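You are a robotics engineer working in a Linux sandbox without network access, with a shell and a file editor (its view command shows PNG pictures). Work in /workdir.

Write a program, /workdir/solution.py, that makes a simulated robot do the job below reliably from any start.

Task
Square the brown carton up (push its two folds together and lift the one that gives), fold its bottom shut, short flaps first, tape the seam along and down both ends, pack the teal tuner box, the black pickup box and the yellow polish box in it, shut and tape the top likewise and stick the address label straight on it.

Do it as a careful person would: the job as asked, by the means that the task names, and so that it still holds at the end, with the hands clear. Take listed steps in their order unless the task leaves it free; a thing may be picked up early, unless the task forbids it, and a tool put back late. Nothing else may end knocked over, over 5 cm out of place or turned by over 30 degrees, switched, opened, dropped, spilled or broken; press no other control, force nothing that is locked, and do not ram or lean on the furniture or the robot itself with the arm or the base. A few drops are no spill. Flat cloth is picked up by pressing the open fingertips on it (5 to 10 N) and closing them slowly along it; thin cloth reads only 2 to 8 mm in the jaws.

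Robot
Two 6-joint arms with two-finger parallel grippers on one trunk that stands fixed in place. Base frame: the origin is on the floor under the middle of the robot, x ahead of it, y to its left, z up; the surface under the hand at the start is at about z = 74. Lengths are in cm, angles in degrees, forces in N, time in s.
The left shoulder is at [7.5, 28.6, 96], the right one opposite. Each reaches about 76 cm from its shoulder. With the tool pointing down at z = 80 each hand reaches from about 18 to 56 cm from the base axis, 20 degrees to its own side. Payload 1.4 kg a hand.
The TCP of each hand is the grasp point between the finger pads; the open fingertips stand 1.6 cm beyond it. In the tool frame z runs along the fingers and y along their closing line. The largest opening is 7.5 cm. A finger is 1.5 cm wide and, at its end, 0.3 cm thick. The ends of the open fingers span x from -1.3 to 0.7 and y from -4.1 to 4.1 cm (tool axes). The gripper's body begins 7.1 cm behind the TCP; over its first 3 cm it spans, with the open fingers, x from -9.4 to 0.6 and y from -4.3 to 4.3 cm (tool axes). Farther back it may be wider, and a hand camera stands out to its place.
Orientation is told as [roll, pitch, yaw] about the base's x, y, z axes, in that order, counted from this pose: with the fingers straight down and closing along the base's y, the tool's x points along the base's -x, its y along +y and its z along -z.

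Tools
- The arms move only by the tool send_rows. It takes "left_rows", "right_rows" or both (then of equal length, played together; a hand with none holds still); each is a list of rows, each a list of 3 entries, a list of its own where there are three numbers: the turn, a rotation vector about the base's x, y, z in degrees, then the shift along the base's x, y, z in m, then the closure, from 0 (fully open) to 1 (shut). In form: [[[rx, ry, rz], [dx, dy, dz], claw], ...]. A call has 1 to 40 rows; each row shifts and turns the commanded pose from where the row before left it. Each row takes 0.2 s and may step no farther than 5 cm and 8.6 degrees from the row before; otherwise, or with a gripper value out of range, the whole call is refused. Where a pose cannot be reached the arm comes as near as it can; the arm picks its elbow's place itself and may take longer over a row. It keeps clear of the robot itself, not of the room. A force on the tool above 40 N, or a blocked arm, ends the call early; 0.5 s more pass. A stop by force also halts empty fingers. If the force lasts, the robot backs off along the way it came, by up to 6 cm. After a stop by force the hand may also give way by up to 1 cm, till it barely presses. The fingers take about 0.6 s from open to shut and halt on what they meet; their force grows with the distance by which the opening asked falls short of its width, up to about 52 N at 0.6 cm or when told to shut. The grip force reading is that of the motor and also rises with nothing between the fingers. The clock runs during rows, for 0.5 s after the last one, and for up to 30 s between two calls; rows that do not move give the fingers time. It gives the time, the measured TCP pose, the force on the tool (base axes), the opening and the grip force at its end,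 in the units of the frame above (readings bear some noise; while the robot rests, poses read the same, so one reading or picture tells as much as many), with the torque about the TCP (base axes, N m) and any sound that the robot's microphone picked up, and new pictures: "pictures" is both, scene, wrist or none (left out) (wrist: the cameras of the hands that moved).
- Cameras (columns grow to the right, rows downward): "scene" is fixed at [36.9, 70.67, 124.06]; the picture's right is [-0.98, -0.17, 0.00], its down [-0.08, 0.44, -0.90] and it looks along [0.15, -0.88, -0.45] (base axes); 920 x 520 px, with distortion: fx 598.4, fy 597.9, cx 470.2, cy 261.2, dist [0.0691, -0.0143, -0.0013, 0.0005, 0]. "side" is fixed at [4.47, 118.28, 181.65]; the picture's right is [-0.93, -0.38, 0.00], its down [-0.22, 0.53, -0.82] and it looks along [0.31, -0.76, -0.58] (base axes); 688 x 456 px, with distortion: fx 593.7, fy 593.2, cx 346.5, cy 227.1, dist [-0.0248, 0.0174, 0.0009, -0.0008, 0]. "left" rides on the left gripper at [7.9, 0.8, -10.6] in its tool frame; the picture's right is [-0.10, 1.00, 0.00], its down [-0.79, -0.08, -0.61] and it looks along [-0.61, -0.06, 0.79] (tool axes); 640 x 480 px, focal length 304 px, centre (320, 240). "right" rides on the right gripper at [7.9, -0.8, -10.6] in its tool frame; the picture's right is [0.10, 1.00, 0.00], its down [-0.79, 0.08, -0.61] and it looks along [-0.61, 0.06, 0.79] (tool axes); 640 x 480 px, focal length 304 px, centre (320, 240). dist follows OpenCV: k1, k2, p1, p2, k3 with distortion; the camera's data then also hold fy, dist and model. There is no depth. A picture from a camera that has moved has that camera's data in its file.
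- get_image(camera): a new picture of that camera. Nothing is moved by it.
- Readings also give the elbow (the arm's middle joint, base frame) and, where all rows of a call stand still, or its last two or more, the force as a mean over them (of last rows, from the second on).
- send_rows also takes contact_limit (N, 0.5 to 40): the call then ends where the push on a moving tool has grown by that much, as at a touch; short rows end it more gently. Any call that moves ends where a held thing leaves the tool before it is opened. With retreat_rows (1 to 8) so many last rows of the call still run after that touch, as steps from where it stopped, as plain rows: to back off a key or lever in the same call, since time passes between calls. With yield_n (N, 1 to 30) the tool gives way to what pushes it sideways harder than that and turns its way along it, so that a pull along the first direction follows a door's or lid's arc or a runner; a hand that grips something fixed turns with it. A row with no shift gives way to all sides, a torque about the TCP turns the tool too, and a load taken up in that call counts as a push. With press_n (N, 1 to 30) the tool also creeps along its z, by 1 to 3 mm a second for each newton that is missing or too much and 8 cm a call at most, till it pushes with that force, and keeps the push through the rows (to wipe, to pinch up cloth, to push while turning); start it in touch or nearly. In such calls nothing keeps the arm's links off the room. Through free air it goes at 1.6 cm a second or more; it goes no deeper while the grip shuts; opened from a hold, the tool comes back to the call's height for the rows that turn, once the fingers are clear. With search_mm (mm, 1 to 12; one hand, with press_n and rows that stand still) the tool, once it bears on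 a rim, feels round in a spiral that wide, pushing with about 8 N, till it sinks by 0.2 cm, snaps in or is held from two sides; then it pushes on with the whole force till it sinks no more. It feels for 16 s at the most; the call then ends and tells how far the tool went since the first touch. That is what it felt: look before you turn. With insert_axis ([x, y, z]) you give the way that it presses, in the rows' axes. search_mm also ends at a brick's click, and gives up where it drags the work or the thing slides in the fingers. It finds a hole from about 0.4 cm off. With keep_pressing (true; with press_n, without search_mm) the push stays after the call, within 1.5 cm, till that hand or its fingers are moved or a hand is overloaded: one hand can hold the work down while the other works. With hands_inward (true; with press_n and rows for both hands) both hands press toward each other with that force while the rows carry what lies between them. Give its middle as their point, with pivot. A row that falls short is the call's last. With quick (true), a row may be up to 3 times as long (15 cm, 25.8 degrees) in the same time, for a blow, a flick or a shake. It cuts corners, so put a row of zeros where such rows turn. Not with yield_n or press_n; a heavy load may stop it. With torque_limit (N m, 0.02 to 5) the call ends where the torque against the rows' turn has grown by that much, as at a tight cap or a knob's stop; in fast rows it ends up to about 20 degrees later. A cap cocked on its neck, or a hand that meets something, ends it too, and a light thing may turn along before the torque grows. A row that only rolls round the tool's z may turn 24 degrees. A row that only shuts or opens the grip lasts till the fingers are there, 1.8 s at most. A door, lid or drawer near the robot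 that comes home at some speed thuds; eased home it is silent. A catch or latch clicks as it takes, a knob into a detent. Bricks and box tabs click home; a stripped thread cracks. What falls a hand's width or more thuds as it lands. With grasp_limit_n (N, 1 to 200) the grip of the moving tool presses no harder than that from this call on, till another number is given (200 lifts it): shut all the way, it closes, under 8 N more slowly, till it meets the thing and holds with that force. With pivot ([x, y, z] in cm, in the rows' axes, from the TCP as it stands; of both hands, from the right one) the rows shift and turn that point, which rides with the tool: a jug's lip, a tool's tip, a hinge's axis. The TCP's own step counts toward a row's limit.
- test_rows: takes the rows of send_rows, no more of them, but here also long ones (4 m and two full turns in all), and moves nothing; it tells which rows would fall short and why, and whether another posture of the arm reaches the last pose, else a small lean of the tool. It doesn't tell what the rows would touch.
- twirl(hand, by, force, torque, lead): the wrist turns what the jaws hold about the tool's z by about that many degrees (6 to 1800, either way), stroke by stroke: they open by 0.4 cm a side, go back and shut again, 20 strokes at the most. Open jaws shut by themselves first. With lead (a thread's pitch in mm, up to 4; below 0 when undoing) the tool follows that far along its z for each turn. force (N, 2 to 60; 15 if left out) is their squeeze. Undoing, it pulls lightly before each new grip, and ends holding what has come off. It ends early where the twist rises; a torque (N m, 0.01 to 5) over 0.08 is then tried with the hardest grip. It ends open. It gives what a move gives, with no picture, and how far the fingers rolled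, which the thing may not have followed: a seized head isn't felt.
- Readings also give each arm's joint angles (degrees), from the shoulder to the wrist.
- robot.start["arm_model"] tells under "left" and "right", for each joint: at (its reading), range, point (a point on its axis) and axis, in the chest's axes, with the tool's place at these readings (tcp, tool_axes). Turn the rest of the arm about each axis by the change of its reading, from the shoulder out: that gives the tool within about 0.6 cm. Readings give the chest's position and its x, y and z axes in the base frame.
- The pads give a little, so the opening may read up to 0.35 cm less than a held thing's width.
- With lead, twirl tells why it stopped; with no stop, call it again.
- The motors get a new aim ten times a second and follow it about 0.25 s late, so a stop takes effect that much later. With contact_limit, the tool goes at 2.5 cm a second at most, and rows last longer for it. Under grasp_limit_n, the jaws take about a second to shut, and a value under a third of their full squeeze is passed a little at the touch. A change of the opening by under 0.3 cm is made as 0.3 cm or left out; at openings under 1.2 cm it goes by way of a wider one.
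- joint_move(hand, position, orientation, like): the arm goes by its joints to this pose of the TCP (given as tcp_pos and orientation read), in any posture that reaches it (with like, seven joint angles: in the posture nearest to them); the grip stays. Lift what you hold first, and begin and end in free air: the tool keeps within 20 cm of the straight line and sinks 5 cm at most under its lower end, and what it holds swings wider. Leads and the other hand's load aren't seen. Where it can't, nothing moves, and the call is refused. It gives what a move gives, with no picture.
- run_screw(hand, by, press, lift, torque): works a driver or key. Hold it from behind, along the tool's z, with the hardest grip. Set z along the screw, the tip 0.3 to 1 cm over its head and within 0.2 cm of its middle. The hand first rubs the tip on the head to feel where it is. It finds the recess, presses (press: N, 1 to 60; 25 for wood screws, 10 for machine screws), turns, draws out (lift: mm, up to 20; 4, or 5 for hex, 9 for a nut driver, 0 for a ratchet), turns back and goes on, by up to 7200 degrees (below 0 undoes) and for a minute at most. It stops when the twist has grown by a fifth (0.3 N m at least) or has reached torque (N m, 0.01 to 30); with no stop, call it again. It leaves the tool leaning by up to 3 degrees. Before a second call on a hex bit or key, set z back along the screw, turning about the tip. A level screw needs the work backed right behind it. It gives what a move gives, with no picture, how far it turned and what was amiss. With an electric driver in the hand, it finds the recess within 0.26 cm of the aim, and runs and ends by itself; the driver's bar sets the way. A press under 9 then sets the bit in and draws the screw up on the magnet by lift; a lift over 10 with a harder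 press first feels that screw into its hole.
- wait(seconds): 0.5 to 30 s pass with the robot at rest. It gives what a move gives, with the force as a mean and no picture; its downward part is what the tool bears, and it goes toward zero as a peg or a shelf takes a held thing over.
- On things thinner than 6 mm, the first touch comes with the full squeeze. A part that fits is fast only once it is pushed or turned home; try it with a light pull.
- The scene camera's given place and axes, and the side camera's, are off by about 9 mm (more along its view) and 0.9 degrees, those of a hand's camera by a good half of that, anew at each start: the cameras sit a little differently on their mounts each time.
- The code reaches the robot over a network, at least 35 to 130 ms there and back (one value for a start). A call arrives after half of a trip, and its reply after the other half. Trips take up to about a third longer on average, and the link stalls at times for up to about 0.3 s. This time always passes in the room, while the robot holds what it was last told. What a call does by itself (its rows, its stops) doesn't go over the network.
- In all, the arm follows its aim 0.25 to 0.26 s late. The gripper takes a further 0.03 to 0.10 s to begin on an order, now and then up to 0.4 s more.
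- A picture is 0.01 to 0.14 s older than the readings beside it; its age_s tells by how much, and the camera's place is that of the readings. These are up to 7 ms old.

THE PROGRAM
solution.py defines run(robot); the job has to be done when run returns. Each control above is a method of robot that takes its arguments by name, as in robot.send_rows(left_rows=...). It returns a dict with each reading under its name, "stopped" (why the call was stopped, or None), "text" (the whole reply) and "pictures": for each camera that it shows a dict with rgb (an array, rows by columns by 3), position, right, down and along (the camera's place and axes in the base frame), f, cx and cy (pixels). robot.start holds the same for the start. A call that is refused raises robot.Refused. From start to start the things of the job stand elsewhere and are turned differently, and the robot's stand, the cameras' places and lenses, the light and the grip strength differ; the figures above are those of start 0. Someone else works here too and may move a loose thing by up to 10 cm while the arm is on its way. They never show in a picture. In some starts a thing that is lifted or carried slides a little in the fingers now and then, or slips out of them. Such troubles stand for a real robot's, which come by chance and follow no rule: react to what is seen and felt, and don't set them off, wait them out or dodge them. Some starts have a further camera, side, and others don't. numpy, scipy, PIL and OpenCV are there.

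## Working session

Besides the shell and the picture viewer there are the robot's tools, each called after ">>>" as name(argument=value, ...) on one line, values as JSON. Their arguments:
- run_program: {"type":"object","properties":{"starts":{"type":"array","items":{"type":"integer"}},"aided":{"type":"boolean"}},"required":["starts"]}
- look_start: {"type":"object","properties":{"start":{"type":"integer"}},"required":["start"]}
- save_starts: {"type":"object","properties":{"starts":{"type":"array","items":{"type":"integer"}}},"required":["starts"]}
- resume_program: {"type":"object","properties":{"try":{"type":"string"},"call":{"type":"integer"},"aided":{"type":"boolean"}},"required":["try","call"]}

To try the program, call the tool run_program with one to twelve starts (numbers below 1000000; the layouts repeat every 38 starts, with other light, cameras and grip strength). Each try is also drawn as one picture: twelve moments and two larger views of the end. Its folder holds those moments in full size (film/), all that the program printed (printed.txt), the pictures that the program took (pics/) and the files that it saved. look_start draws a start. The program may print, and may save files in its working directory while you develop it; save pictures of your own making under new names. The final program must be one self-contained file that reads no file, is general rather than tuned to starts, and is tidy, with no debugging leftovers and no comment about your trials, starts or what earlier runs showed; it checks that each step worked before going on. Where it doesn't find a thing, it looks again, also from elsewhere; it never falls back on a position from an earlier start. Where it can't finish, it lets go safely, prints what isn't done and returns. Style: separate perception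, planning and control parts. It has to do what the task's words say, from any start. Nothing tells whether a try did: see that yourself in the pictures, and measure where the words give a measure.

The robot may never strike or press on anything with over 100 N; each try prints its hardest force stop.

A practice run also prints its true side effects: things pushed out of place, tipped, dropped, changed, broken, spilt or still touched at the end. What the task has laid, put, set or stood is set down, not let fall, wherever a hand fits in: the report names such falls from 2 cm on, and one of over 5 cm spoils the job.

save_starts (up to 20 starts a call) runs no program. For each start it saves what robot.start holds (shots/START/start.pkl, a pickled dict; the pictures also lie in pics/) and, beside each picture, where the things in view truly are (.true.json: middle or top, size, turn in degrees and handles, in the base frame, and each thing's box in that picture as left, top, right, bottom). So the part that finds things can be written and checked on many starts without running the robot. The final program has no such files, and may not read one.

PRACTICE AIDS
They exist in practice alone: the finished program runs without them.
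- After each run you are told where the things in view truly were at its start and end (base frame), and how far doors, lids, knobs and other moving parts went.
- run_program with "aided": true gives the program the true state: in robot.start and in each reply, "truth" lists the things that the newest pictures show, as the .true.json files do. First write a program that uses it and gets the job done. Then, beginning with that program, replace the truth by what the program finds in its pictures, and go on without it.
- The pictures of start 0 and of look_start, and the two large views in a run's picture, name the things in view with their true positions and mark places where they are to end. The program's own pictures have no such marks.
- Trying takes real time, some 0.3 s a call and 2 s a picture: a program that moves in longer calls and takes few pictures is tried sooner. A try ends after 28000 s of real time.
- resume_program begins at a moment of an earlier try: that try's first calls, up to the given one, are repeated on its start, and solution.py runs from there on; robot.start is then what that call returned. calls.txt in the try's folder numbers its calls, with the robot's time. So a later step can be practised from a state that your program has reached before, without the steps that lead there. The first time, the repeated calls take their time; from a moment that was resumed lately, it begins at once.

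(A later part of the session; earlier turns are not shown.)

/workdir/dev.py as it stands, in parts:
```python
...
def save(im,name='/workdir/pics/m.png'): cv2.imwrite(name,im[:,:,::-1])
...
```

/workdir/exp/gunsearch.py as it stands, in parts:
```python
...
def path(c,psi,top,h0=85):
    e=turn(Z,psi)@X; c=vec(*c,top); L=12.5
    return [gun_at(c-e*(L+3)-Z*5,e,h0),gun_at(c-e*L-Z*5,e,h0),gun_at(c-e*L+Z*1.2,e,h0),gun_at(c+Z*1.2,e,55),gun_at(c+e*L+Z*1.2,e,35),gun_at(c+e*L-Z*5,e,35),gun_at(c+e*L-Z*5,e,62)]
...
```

View /workdir/runs/103_start157/film.png

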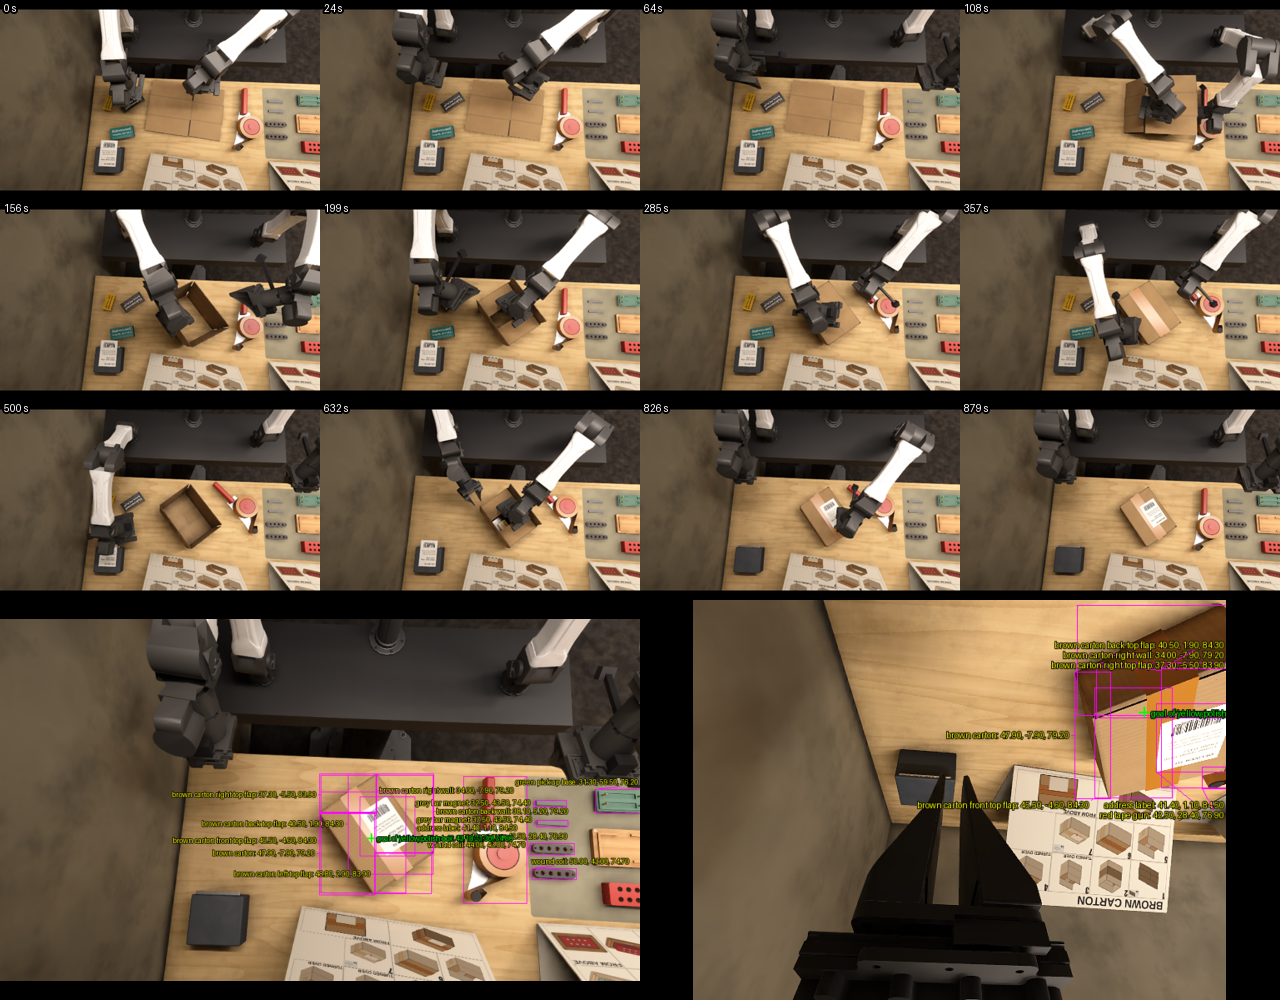

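```bash
cd /workdir && python3 - <<'EOF'
from PIL import Image, ImageDraw
import glob
ims=[]
for s in range(152,162):
    f=sorted(glob.glob(f'runs/103_start{s}/film/*.png'))[-1]
    im=Image.open(f).convert('RGB'); print(s,f,im.size)
    w,h=im.size
    im=im.crop((int(w*.2),int(h*.25),int(w*.9),int(h*.95))).resize((520,292)); ImageDraw.Draw(im).text((4,4),str(s),fill='yellow'); ims.append(im)
M=Image.new('RGB',(520*3,292*4))
for i,im in enumerate(ims): M.paste(im,(520*(i%3),292*(i//3)))
M.save('pics/ends103.png')
EOF
ls runs/103_start157/pics | grep png | tr '\n' ' '; head -3 runs/103_start157/calls.txt | cut -c1-300; sed -n '/^class Job/,$p' solution.py
```

```text
152 runs/103_start152/film/11_856s.png (640, 400)
153 runs/103_start153/film/11_795s.png (640, 400)
154 runs/103_start154/film/11_802s.png (640, 400)
155 runs/103_start155/film/11_760s.png (640, 400)
156 runs/103_start156/film/11_786s.png (640, 400)
157 runs/103_start157/film/11_879s.png (640, 400)
158 runs/103_start158/film/11_775s.png (640, 400)
159 runs/103_start159/film/11_832s.png (640, 400)
160 runs/103_start160/film/11_834s.png (640, 400)
161 runs/103_start161/film/11_831s.png (640, 400)
000_left.png 000_right.png 000_scene.png 000_side.png 005_left.png 007_left.png 009_left.png 012_left.png 014_left.png 017_left.png 019_left.png 022_left.png 024_left.png 026_left.png 029_left.png 031_left.png 035_right.png 037_right.png 039_right.png 042_right.png 044_right.png 047_right.png 049_right.png 052_right.png 054_right.png 056_right.png 059_right.png 061_right.png 066_left.png 067_right.png 084_left.png 086_right.png 104_left.png 106_right.png 117_left.png 125_right.png 134_left.png 147_left.png 149_right.png 156_left.png 159_left.png 166_left.png 169_left.png 173_left.png 175_left.png 178_left.png 208_left.png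 210_left.png 212_right.png 227_left.png 229_right.png 233_right.png 237_right.png 239_right.png 241_right.png 243_right.png 248_right.png 250_right.png 252_right.png 254_right.png 259_right.png 261_right.png 263_right.png 265_right.png 269_right.png 272_right.png 289_right.png 305_right.png 321_left.png 323_right.png 334_left.png 341_right.png 351_left.png 364_left.png 366_right.png 373_left.png 375_left.png 380_left.png 382_left.png 384_left.png 413_left.png 415_left.png 418_right.png 421_right.png 445_left.png 447_left.png 456_left.png 1 2.6 s send_rows
2 4.2 s send_rows
3 6.3 s send_rows
class Job:
    def __init__(self, robot):
        self.eyes = Eyes(Arms(robot, Room()))
        self.arms, self.room = self.eyes.arms, self.eyes.room
        self.squaring, self.carrying, self.folding = Squaring(self.eyes), Carrying(self.eyes), Folding(self.eyes)
        self.taping, self.packing, self.labelling = Taping(self.eyes), Packing(self.eyes), Labelling(self.eyes)
        self.bench = self.gun_home = self.taped = None

    def do(self, step, tries=4):
        """Does a step; after a mishap the hands let go, and it is begun again from what is seen then."""
        for attempt in range(tries):
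            try:
                return step(again=attempt > 0)
            except Exception as trouble:
                self.let_go()
                if attempt == tries - 1:
                    raise
                print(f"Beginning a step again: {trouble}.")

    def let_go(self):
        """Takes the hands clear of the work, and sets down what they carry. Flaps that they held may spring up."""
        arms = self.arms
        self.packing.back_out()
        for hand in SIDE:
            arms.come_off(hand)
        if self.eyes.carton and CARTON not in self.eyes.places:
            self.eyes.expect(self.eyes.carton)
        for hand in ("right", "left") * 2:
            try:
                if hand == "left" and arms.load[hand] is not None:
                    self.taping.lay_down()
                arms.rest(hand)
            except Trouble:
                arms.come_off(hand)

    def look_round(self, again):
        self.eyes.survey()
        self.bench, self.gun_home = plan_work_place(self.room, self.eyes.table, OPEN_HEIGHT), self.eyes.places[GUN]

    def square_up(self, again):
        self.squaring.true_up(self.squaring.square() if CARTON in self.eyes.places else self.eyes.frame)

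    def stand_up(self, again):
        eyes = self.eyes
        if again:
            eyes.inspect(standing_forms(OPEN_HEIGHT, UPRIGHT) + LYING_FORMS, eyes.frame.toward(self.bench, 0.5))
        if not eyes.carton.stands:
            self.carrying.stand_up(self.bench)
        self.carrying.shift(self.bench)

    def fold(self, again):
        if again:
            self.eyes.standing(*FLAP_STATES)
            if self.eyes.flaps[1].max() < BENT:
                self.carrying.shift(self.bench)
        self.folding.fold()

    def tape(self, again):
        if again:
            if self.arms.load["left"] is not None:
                self.taping.lay_down()
            self.eyes.standing(HALF_SHUT, SHUT)
            self.carrying.lift_to(self.bench, HALF_SHUT, SHUT)
            if GUN not in self.room.blocks:
                self.eyes.note(GUN, self.eyes.seek(GUN))
            self.taping.get_ready()
        else:
            self.arms.sounds.clear()
            self.taped = np.zeros(sum(TAPE_CELLS), bool)
        aside = self.folding.hold_down("rip" in self.arms.sounds)
        first, last = self.taping.tape(aside)
        self.taping.lay_down()
        self.taped = self.eyes.tape(self.taped | np.repeat((first, False, last), TAPE_CELLS))
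        if not self.taped.all():
            raise Trouble("the tape does not lie along the whole seam and down both ends")
        self.eyes.shut()

    def turn_over(self, again):
        if again:
            self.eyes.inspect(TURNING_FORMS, self.bench)
        self.bench = plan_work_place(self.room, self.eyes.table, SHUT_HEIGHT)
        if not self.eyes.carton.upright:
            self.carrying.turn_over(self.bench)
        self.carrying.shift(self.bench)

    def pack(self, again):
        if again:
            self.eyes.standing(UPRIGHT)
            for name in [name for name in BOXES if name in self.eyes.places][:1]:
                self.eyes.note(name, self.eyes.seek(name))
        for name in BOXES:
            self.packing.pack(name)
        self.eyes.standing(UPRIGHT)
        self.carrying.lift_to(self.bench, UPRIGHT)

    def label(self, again):
        eyes, labelling = self.eyes, self.labelling
        spot = None
        if again and not labelling.held:
            eyes.standing(SHUT)
            eyes.shut()
            spot = eyes.label()
        if spot is None:
            self.arms.rest("left")
            if not labelling.held:
                labelling.peel()
            spot = labelling.lay()
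        labelling.press(spot)
        spot = eyes.label()
        if spot is None or abs(wrap(spot.yaw - eyes.carton.pose.yaw, 180)) > 8:
            raise Trouble("the label does not lie straight on the carton")

    def tidy_up(self, again):
        self.taping.put_back(self.gun_home)
        for hand in SIDE:
            self.arms.rest(hand)


def run(robot):
    job = Job(robot)
    steps = [("finding the things", job.look_round), ("squaring the carton up", job.square_up), ("standing it on end", job.stand_up),
             ("folding its bottom", job.fold), ("taping its bottom", job.tape), ("turning it over", job.turn_over),
             ("packing the boxes", job.pack), ("folding its top", job.fold), ("taping its top", job.tape),
             ("sticking the label on", job.label), ("putting the tape gun back", job.tidy_up)]
    for k, (name, step) in enumerate(steps):
        try:
            job.do(step)
        except Exception as trouble:
            print(f"Stopped while {name}: {trouble}. Not done: {', '.join(name for name, _ in steps[k:])}.")
            return
    print("The carton is packed, taped and labelled.")
```

View /workdir/pics/ends103.png

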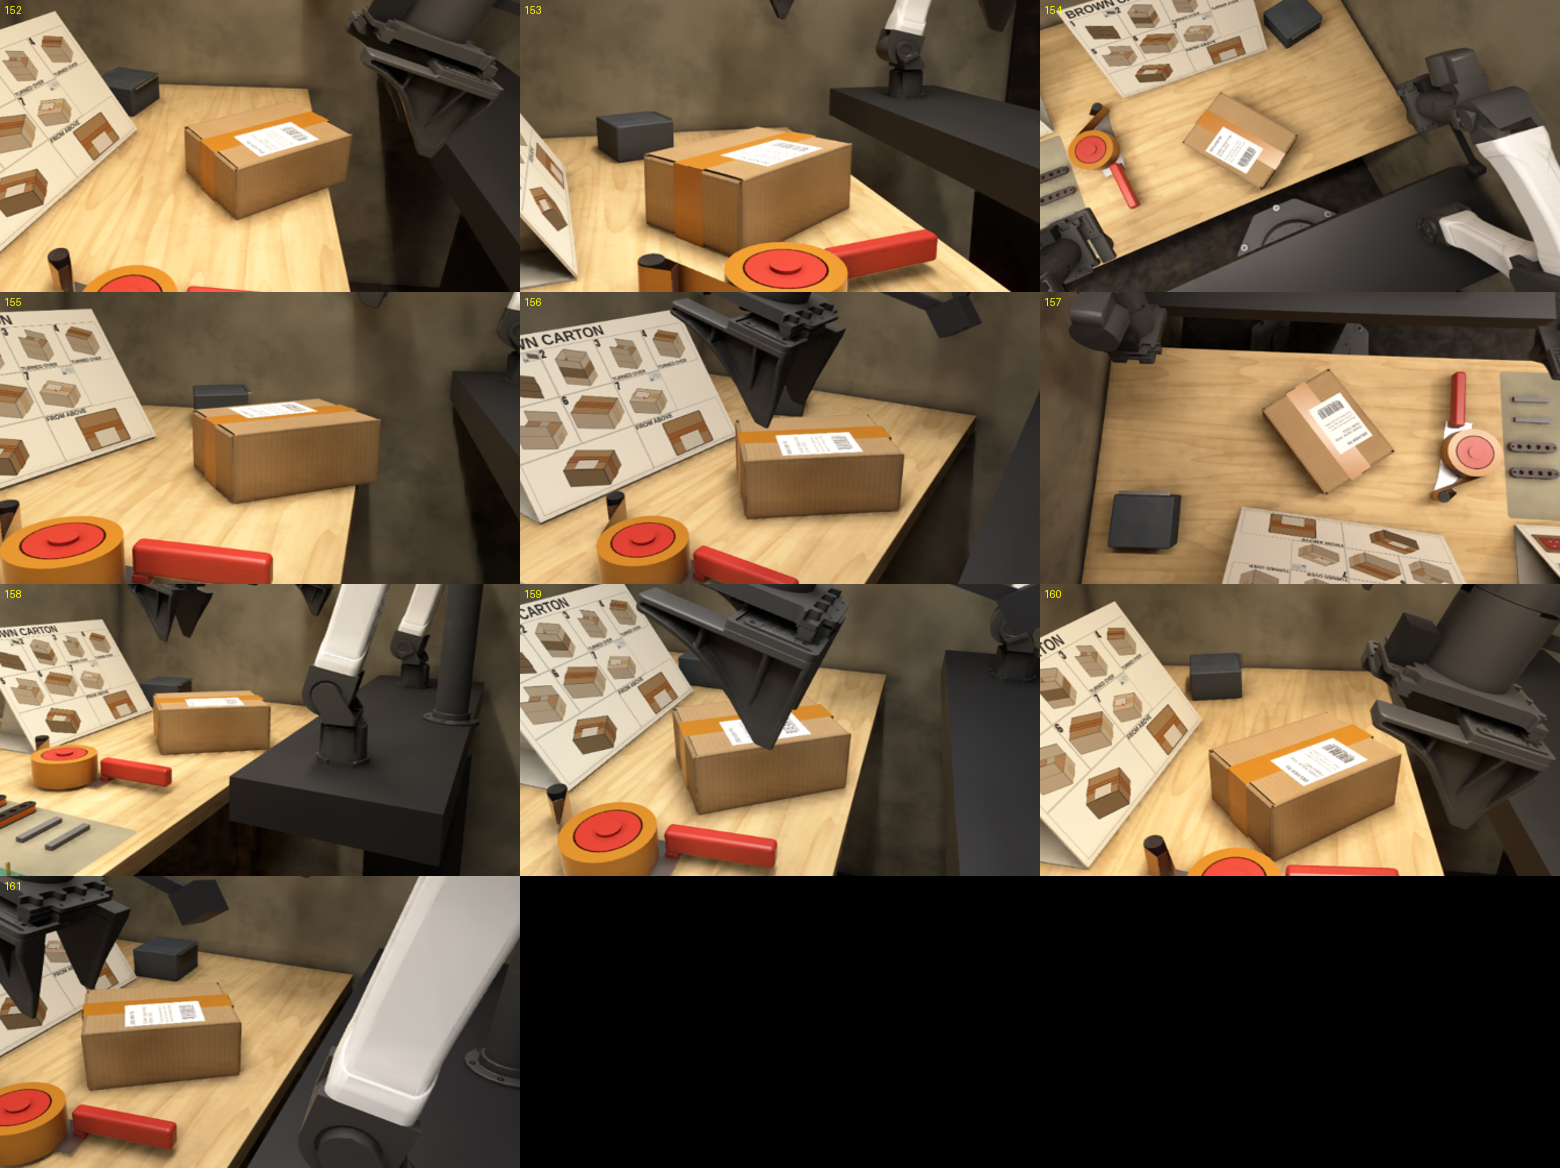

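```bash
cd /workdir; sed -n '/    def tape(self, known/,/^    def [a-z]/p' src/g_eyes.py; grep -n "def tape" src/g_eyes.py; sed -n '/^def plan_label/,/^def /p' src/f2_boxes.py | head -50
```

```text
    def tape(self, known):
        """For each place on the tape's track, whether there is tape on it, as is known of some."""
        carton = self.standing(SHUT, HALF_SHUT)
        taped = known | (np.max([tape_contrasts(carton, view) for view in self.views], axis=0) > TAPE_CONTRAST)
        for hand, swing, drop in (("right", 20, 45), ("left", -130, 45), ("right", -5, 25), ("left", -155, 25)):
            if not (taped[:8] if hand == "right" else taped[-8:]).all():
                with contextlib.suppress(Trouble):
                    view = self.look_at(hand, carton.pose(9 * SIDE[hand], 0, 3), 26, carton.pose.yaw + swing, drop)
                    taped |= tape_contrasts(carton, view) > TAPE_CONTRAST
        return taped

    def label(self):
157:    def tape(self, known):
def plan_label(room, carton, label, other):
    """The right hand's grasp on the label, its aims for peeling it, and the spot on one long flap where it is to lie."""
    best, plan, lid = -math.inf, None, [[carton.hull(SHUT_HEIGHT)]] * 7
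    for camera, swing in itertools.product((1, -1), (0, -20, 20, -40, 40)):
        ease, peel = room.rank("right", peel_options(label, camera, swing), other, ignore=[LABEL], enough=2.0)
        for half, side in itertools.product((0, 180), (1, -1)) if peel else ():
            spot = carton.pose @ Pose((0, side * LABEL_OFFSET, SHUT_HEIGHT), turn(Z, half))
            more = room.rank("right", lay_options(spot, camera, swing), ignore=[CARTON], touched=lid, least=0.2, enough=2.0)[0]
            if min(ease, more) - abs(swing) / 25 > best:
                best, plan = min(ease, more) - abs(swing) / 25, ((camera, swing), peel, spot)
    if plan is None:
        raise Trouble("the hand has no room to take it")
    return plan


def plan_laying(room, carton, spot, style):
```

```bash
cd /workdir && python3 - <<'EOF'
from PIL import Image, ImageDraw
import glob, os
for s in (154,):
    fs=[f for f in sorted(glob.glob(f'runs/103_start{s}/pics/*.png'))][30:]
    M=Image.new('RGB',(200*8,150*((len(fs)+7)//8)))
    for i,f in enumerate(fs):
        im=Image.open(f).convert('RGB').resize((200,150)); ImageDraw.Draw(im).text((3,3),os.path.basename(f)[:-4],fill='yellow'); M.paste(im,(200*(i%8),150*(i//8)))
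    M.save('pics/own154.png'); print(M.size)
EOF
```

```text
(1600, 900)
```

View /workdir/pics/own154.png

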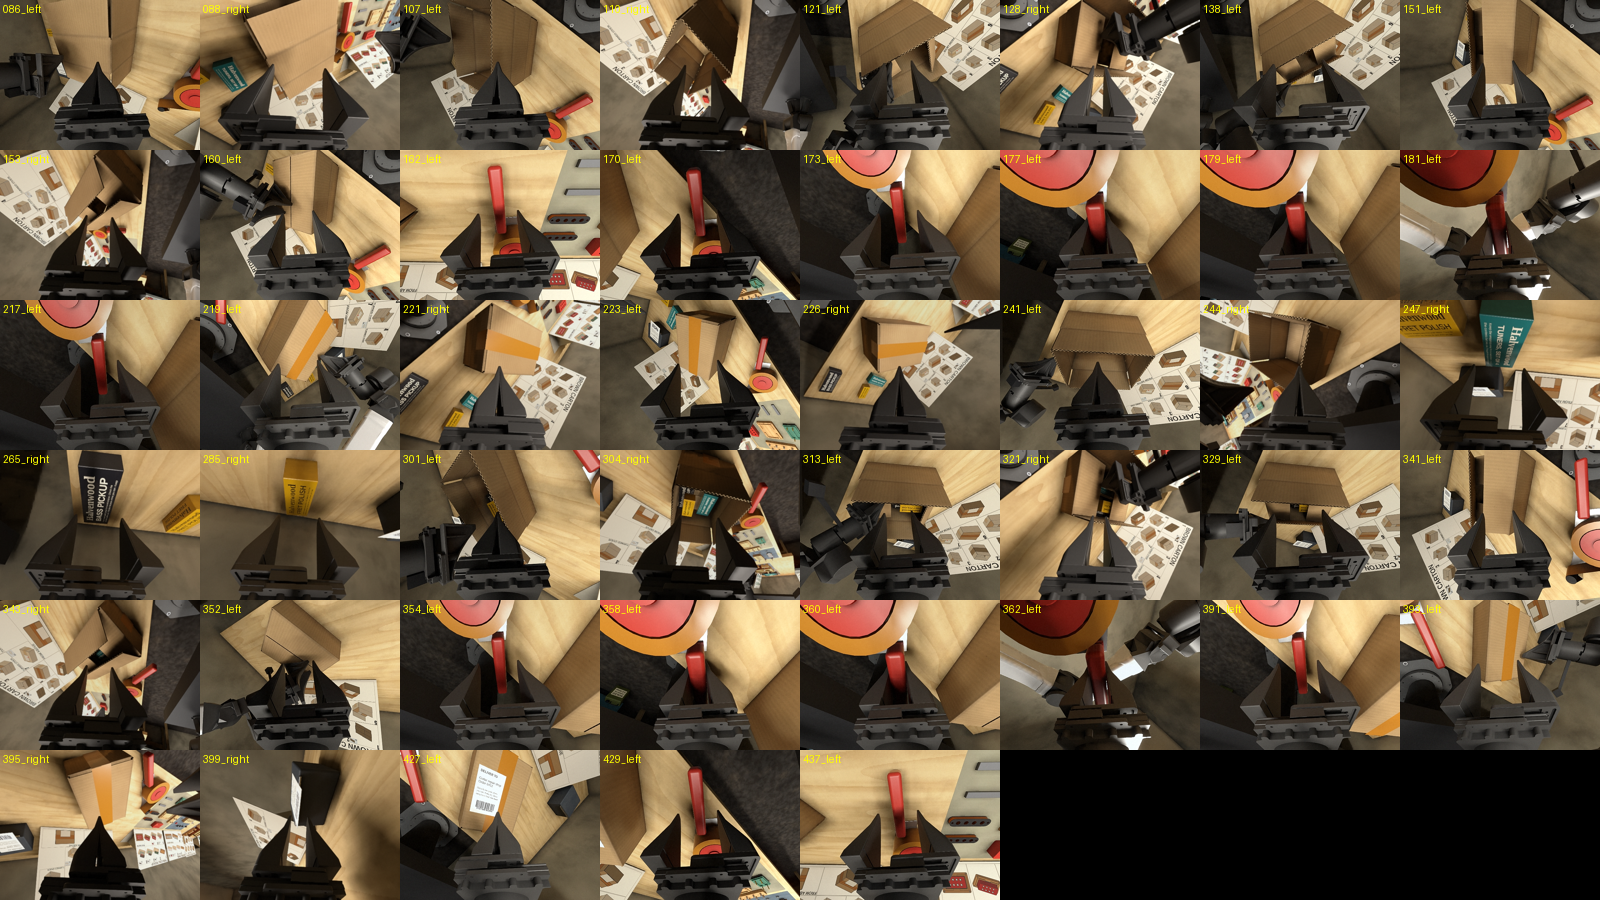

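```bash
cd /workdir && cat > keyviews.py <<'EOF'
import sys, glob, os, numpy as np, cv2
from PIL import Image, ImageDraw
run=sys.argv[1]; starts=[int(a) for a in sys.argv[2:]]
def frac(f):
    h=cv2.cvtColor(cv2.imread(f),cv2.COLOR_BGR2HSV)
    red=(((h[...,0]<8)|(h[...,0]>170))&(h[...,1]>110)&(h[...,2]>70))[:130,:400].mean()
    teal=((h[...,0]>75)&(h[...,0]<100)&(h[...,1]>90)).mean()
    return red, teal
rows=[]
for s in starts:
    fs=sorted(glob.glob(f'runs/{run}_start{s}/pics/*_left.png')+glob.glob(f'runs/{run}_start{s}/pics/*_right.png'))
    F=[frac(f) for f in fs]
    gun=[i for i,f in enumerate(fs) if 'left' in f and F[i][0]>0.2 and i>35]
    lasts=[i for k,i in enumerate(gun) if k+1==len(gun) or gun[k+1]-i>6]
    pick=[]
    for i in lasts[:2]:
        pick+= [next(j for j in range(i+1,len(fs)) if 'left' in fs[j]), next(j for j in range(i+1,len(fs)) if 'right' in fs[j])]
    first2=[i for i in gun if i>lasts[0]][0]
    rights=[j for j in range(lasts[0],first2) if 'right' in fs[j]]
    pick.insert(2, rights[-3])
    rows.append([(s,fs[j]) for j in pick])
W,H=320,200
M=Image.new('RGB',(W*5,H*len(rows)))
for r,row in enumerate(rows):
    for c,(s,f) in enumerate(row):
        im=Image.open(f).convert('RGB').crop((80,0,560,300)).resize((W,H)); ImageDraw.Draw(im).text((3,3),f'{s} '+os.path.basename(f)[:-4],fill='cyan'); M.paste(im,(W*c,H*r))
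M.save(f'pics/key{starts[0]}.png')
EOF
python3 keyviews.py 103 152 153 154 155 156; python3 keyviews.py 103 157 158 159 160 161
```

```text
(no output)
```

View /workdir/pics/key152.png

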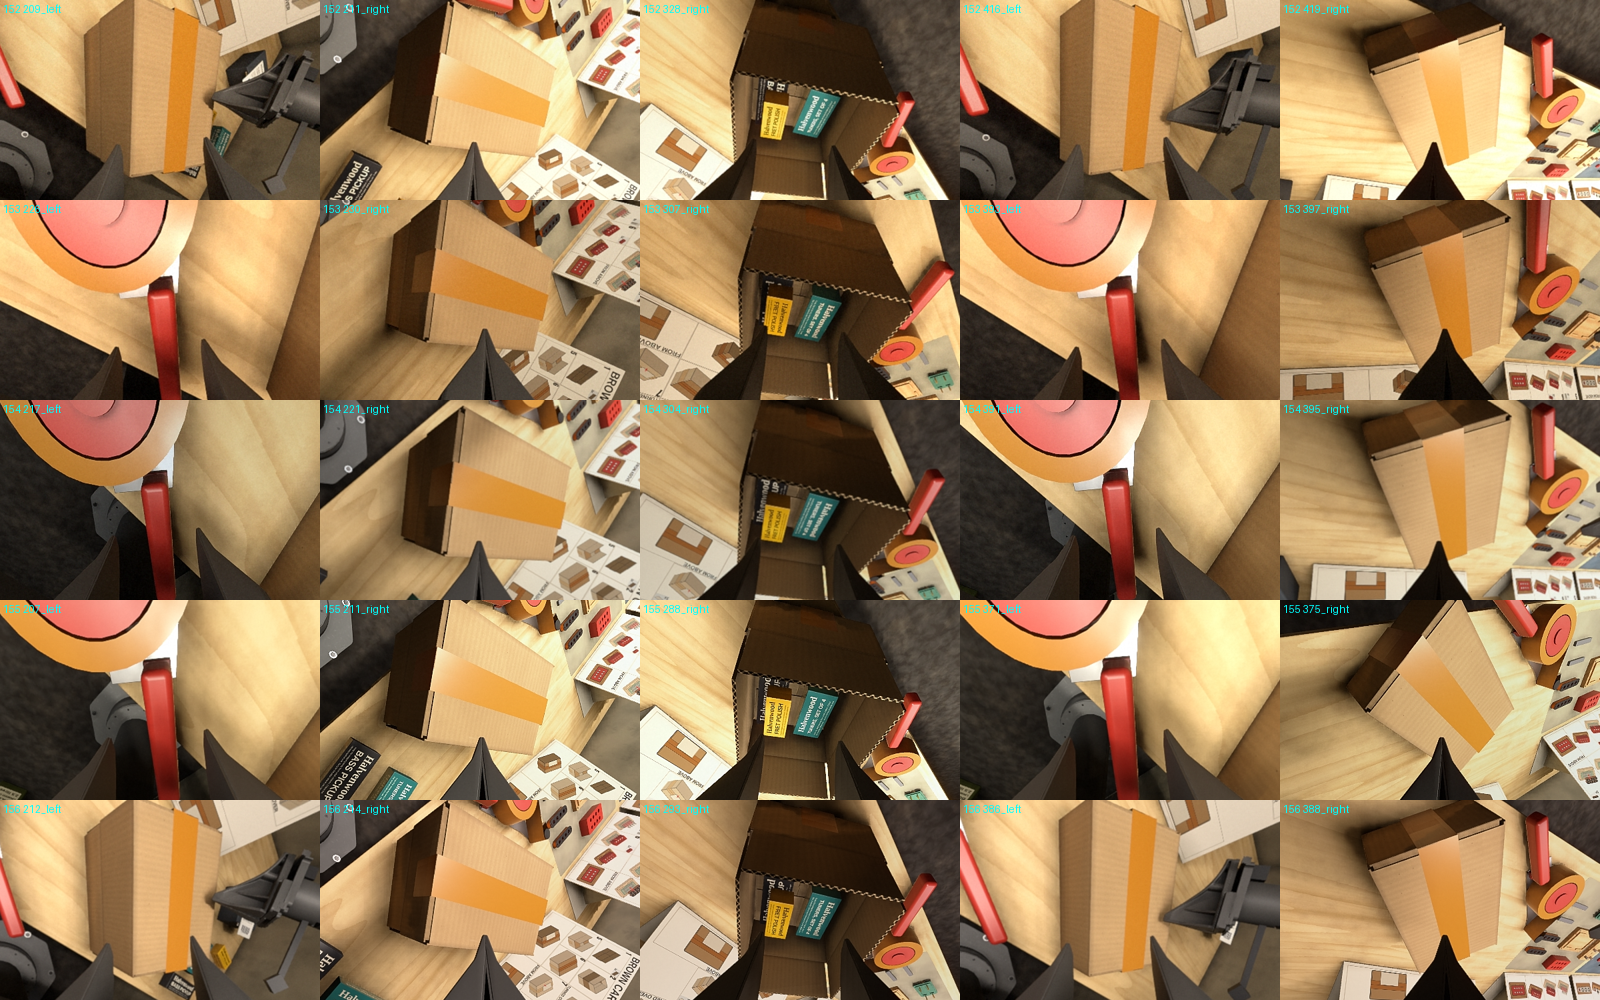

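View /workdir/pics/key157.png

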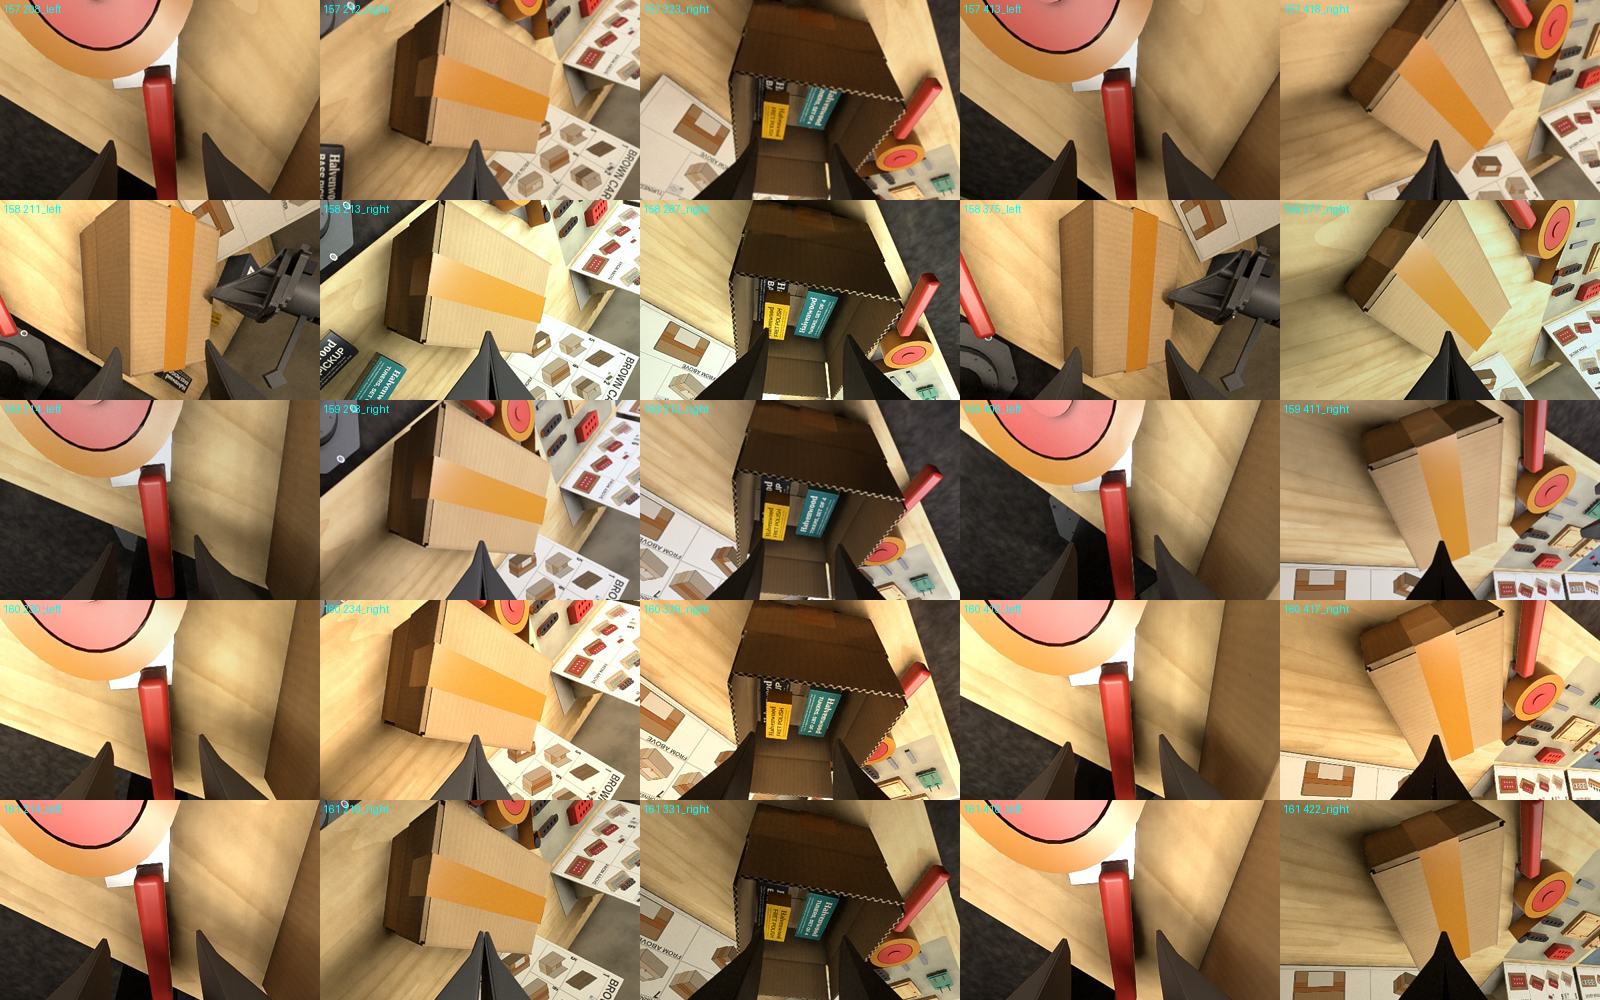

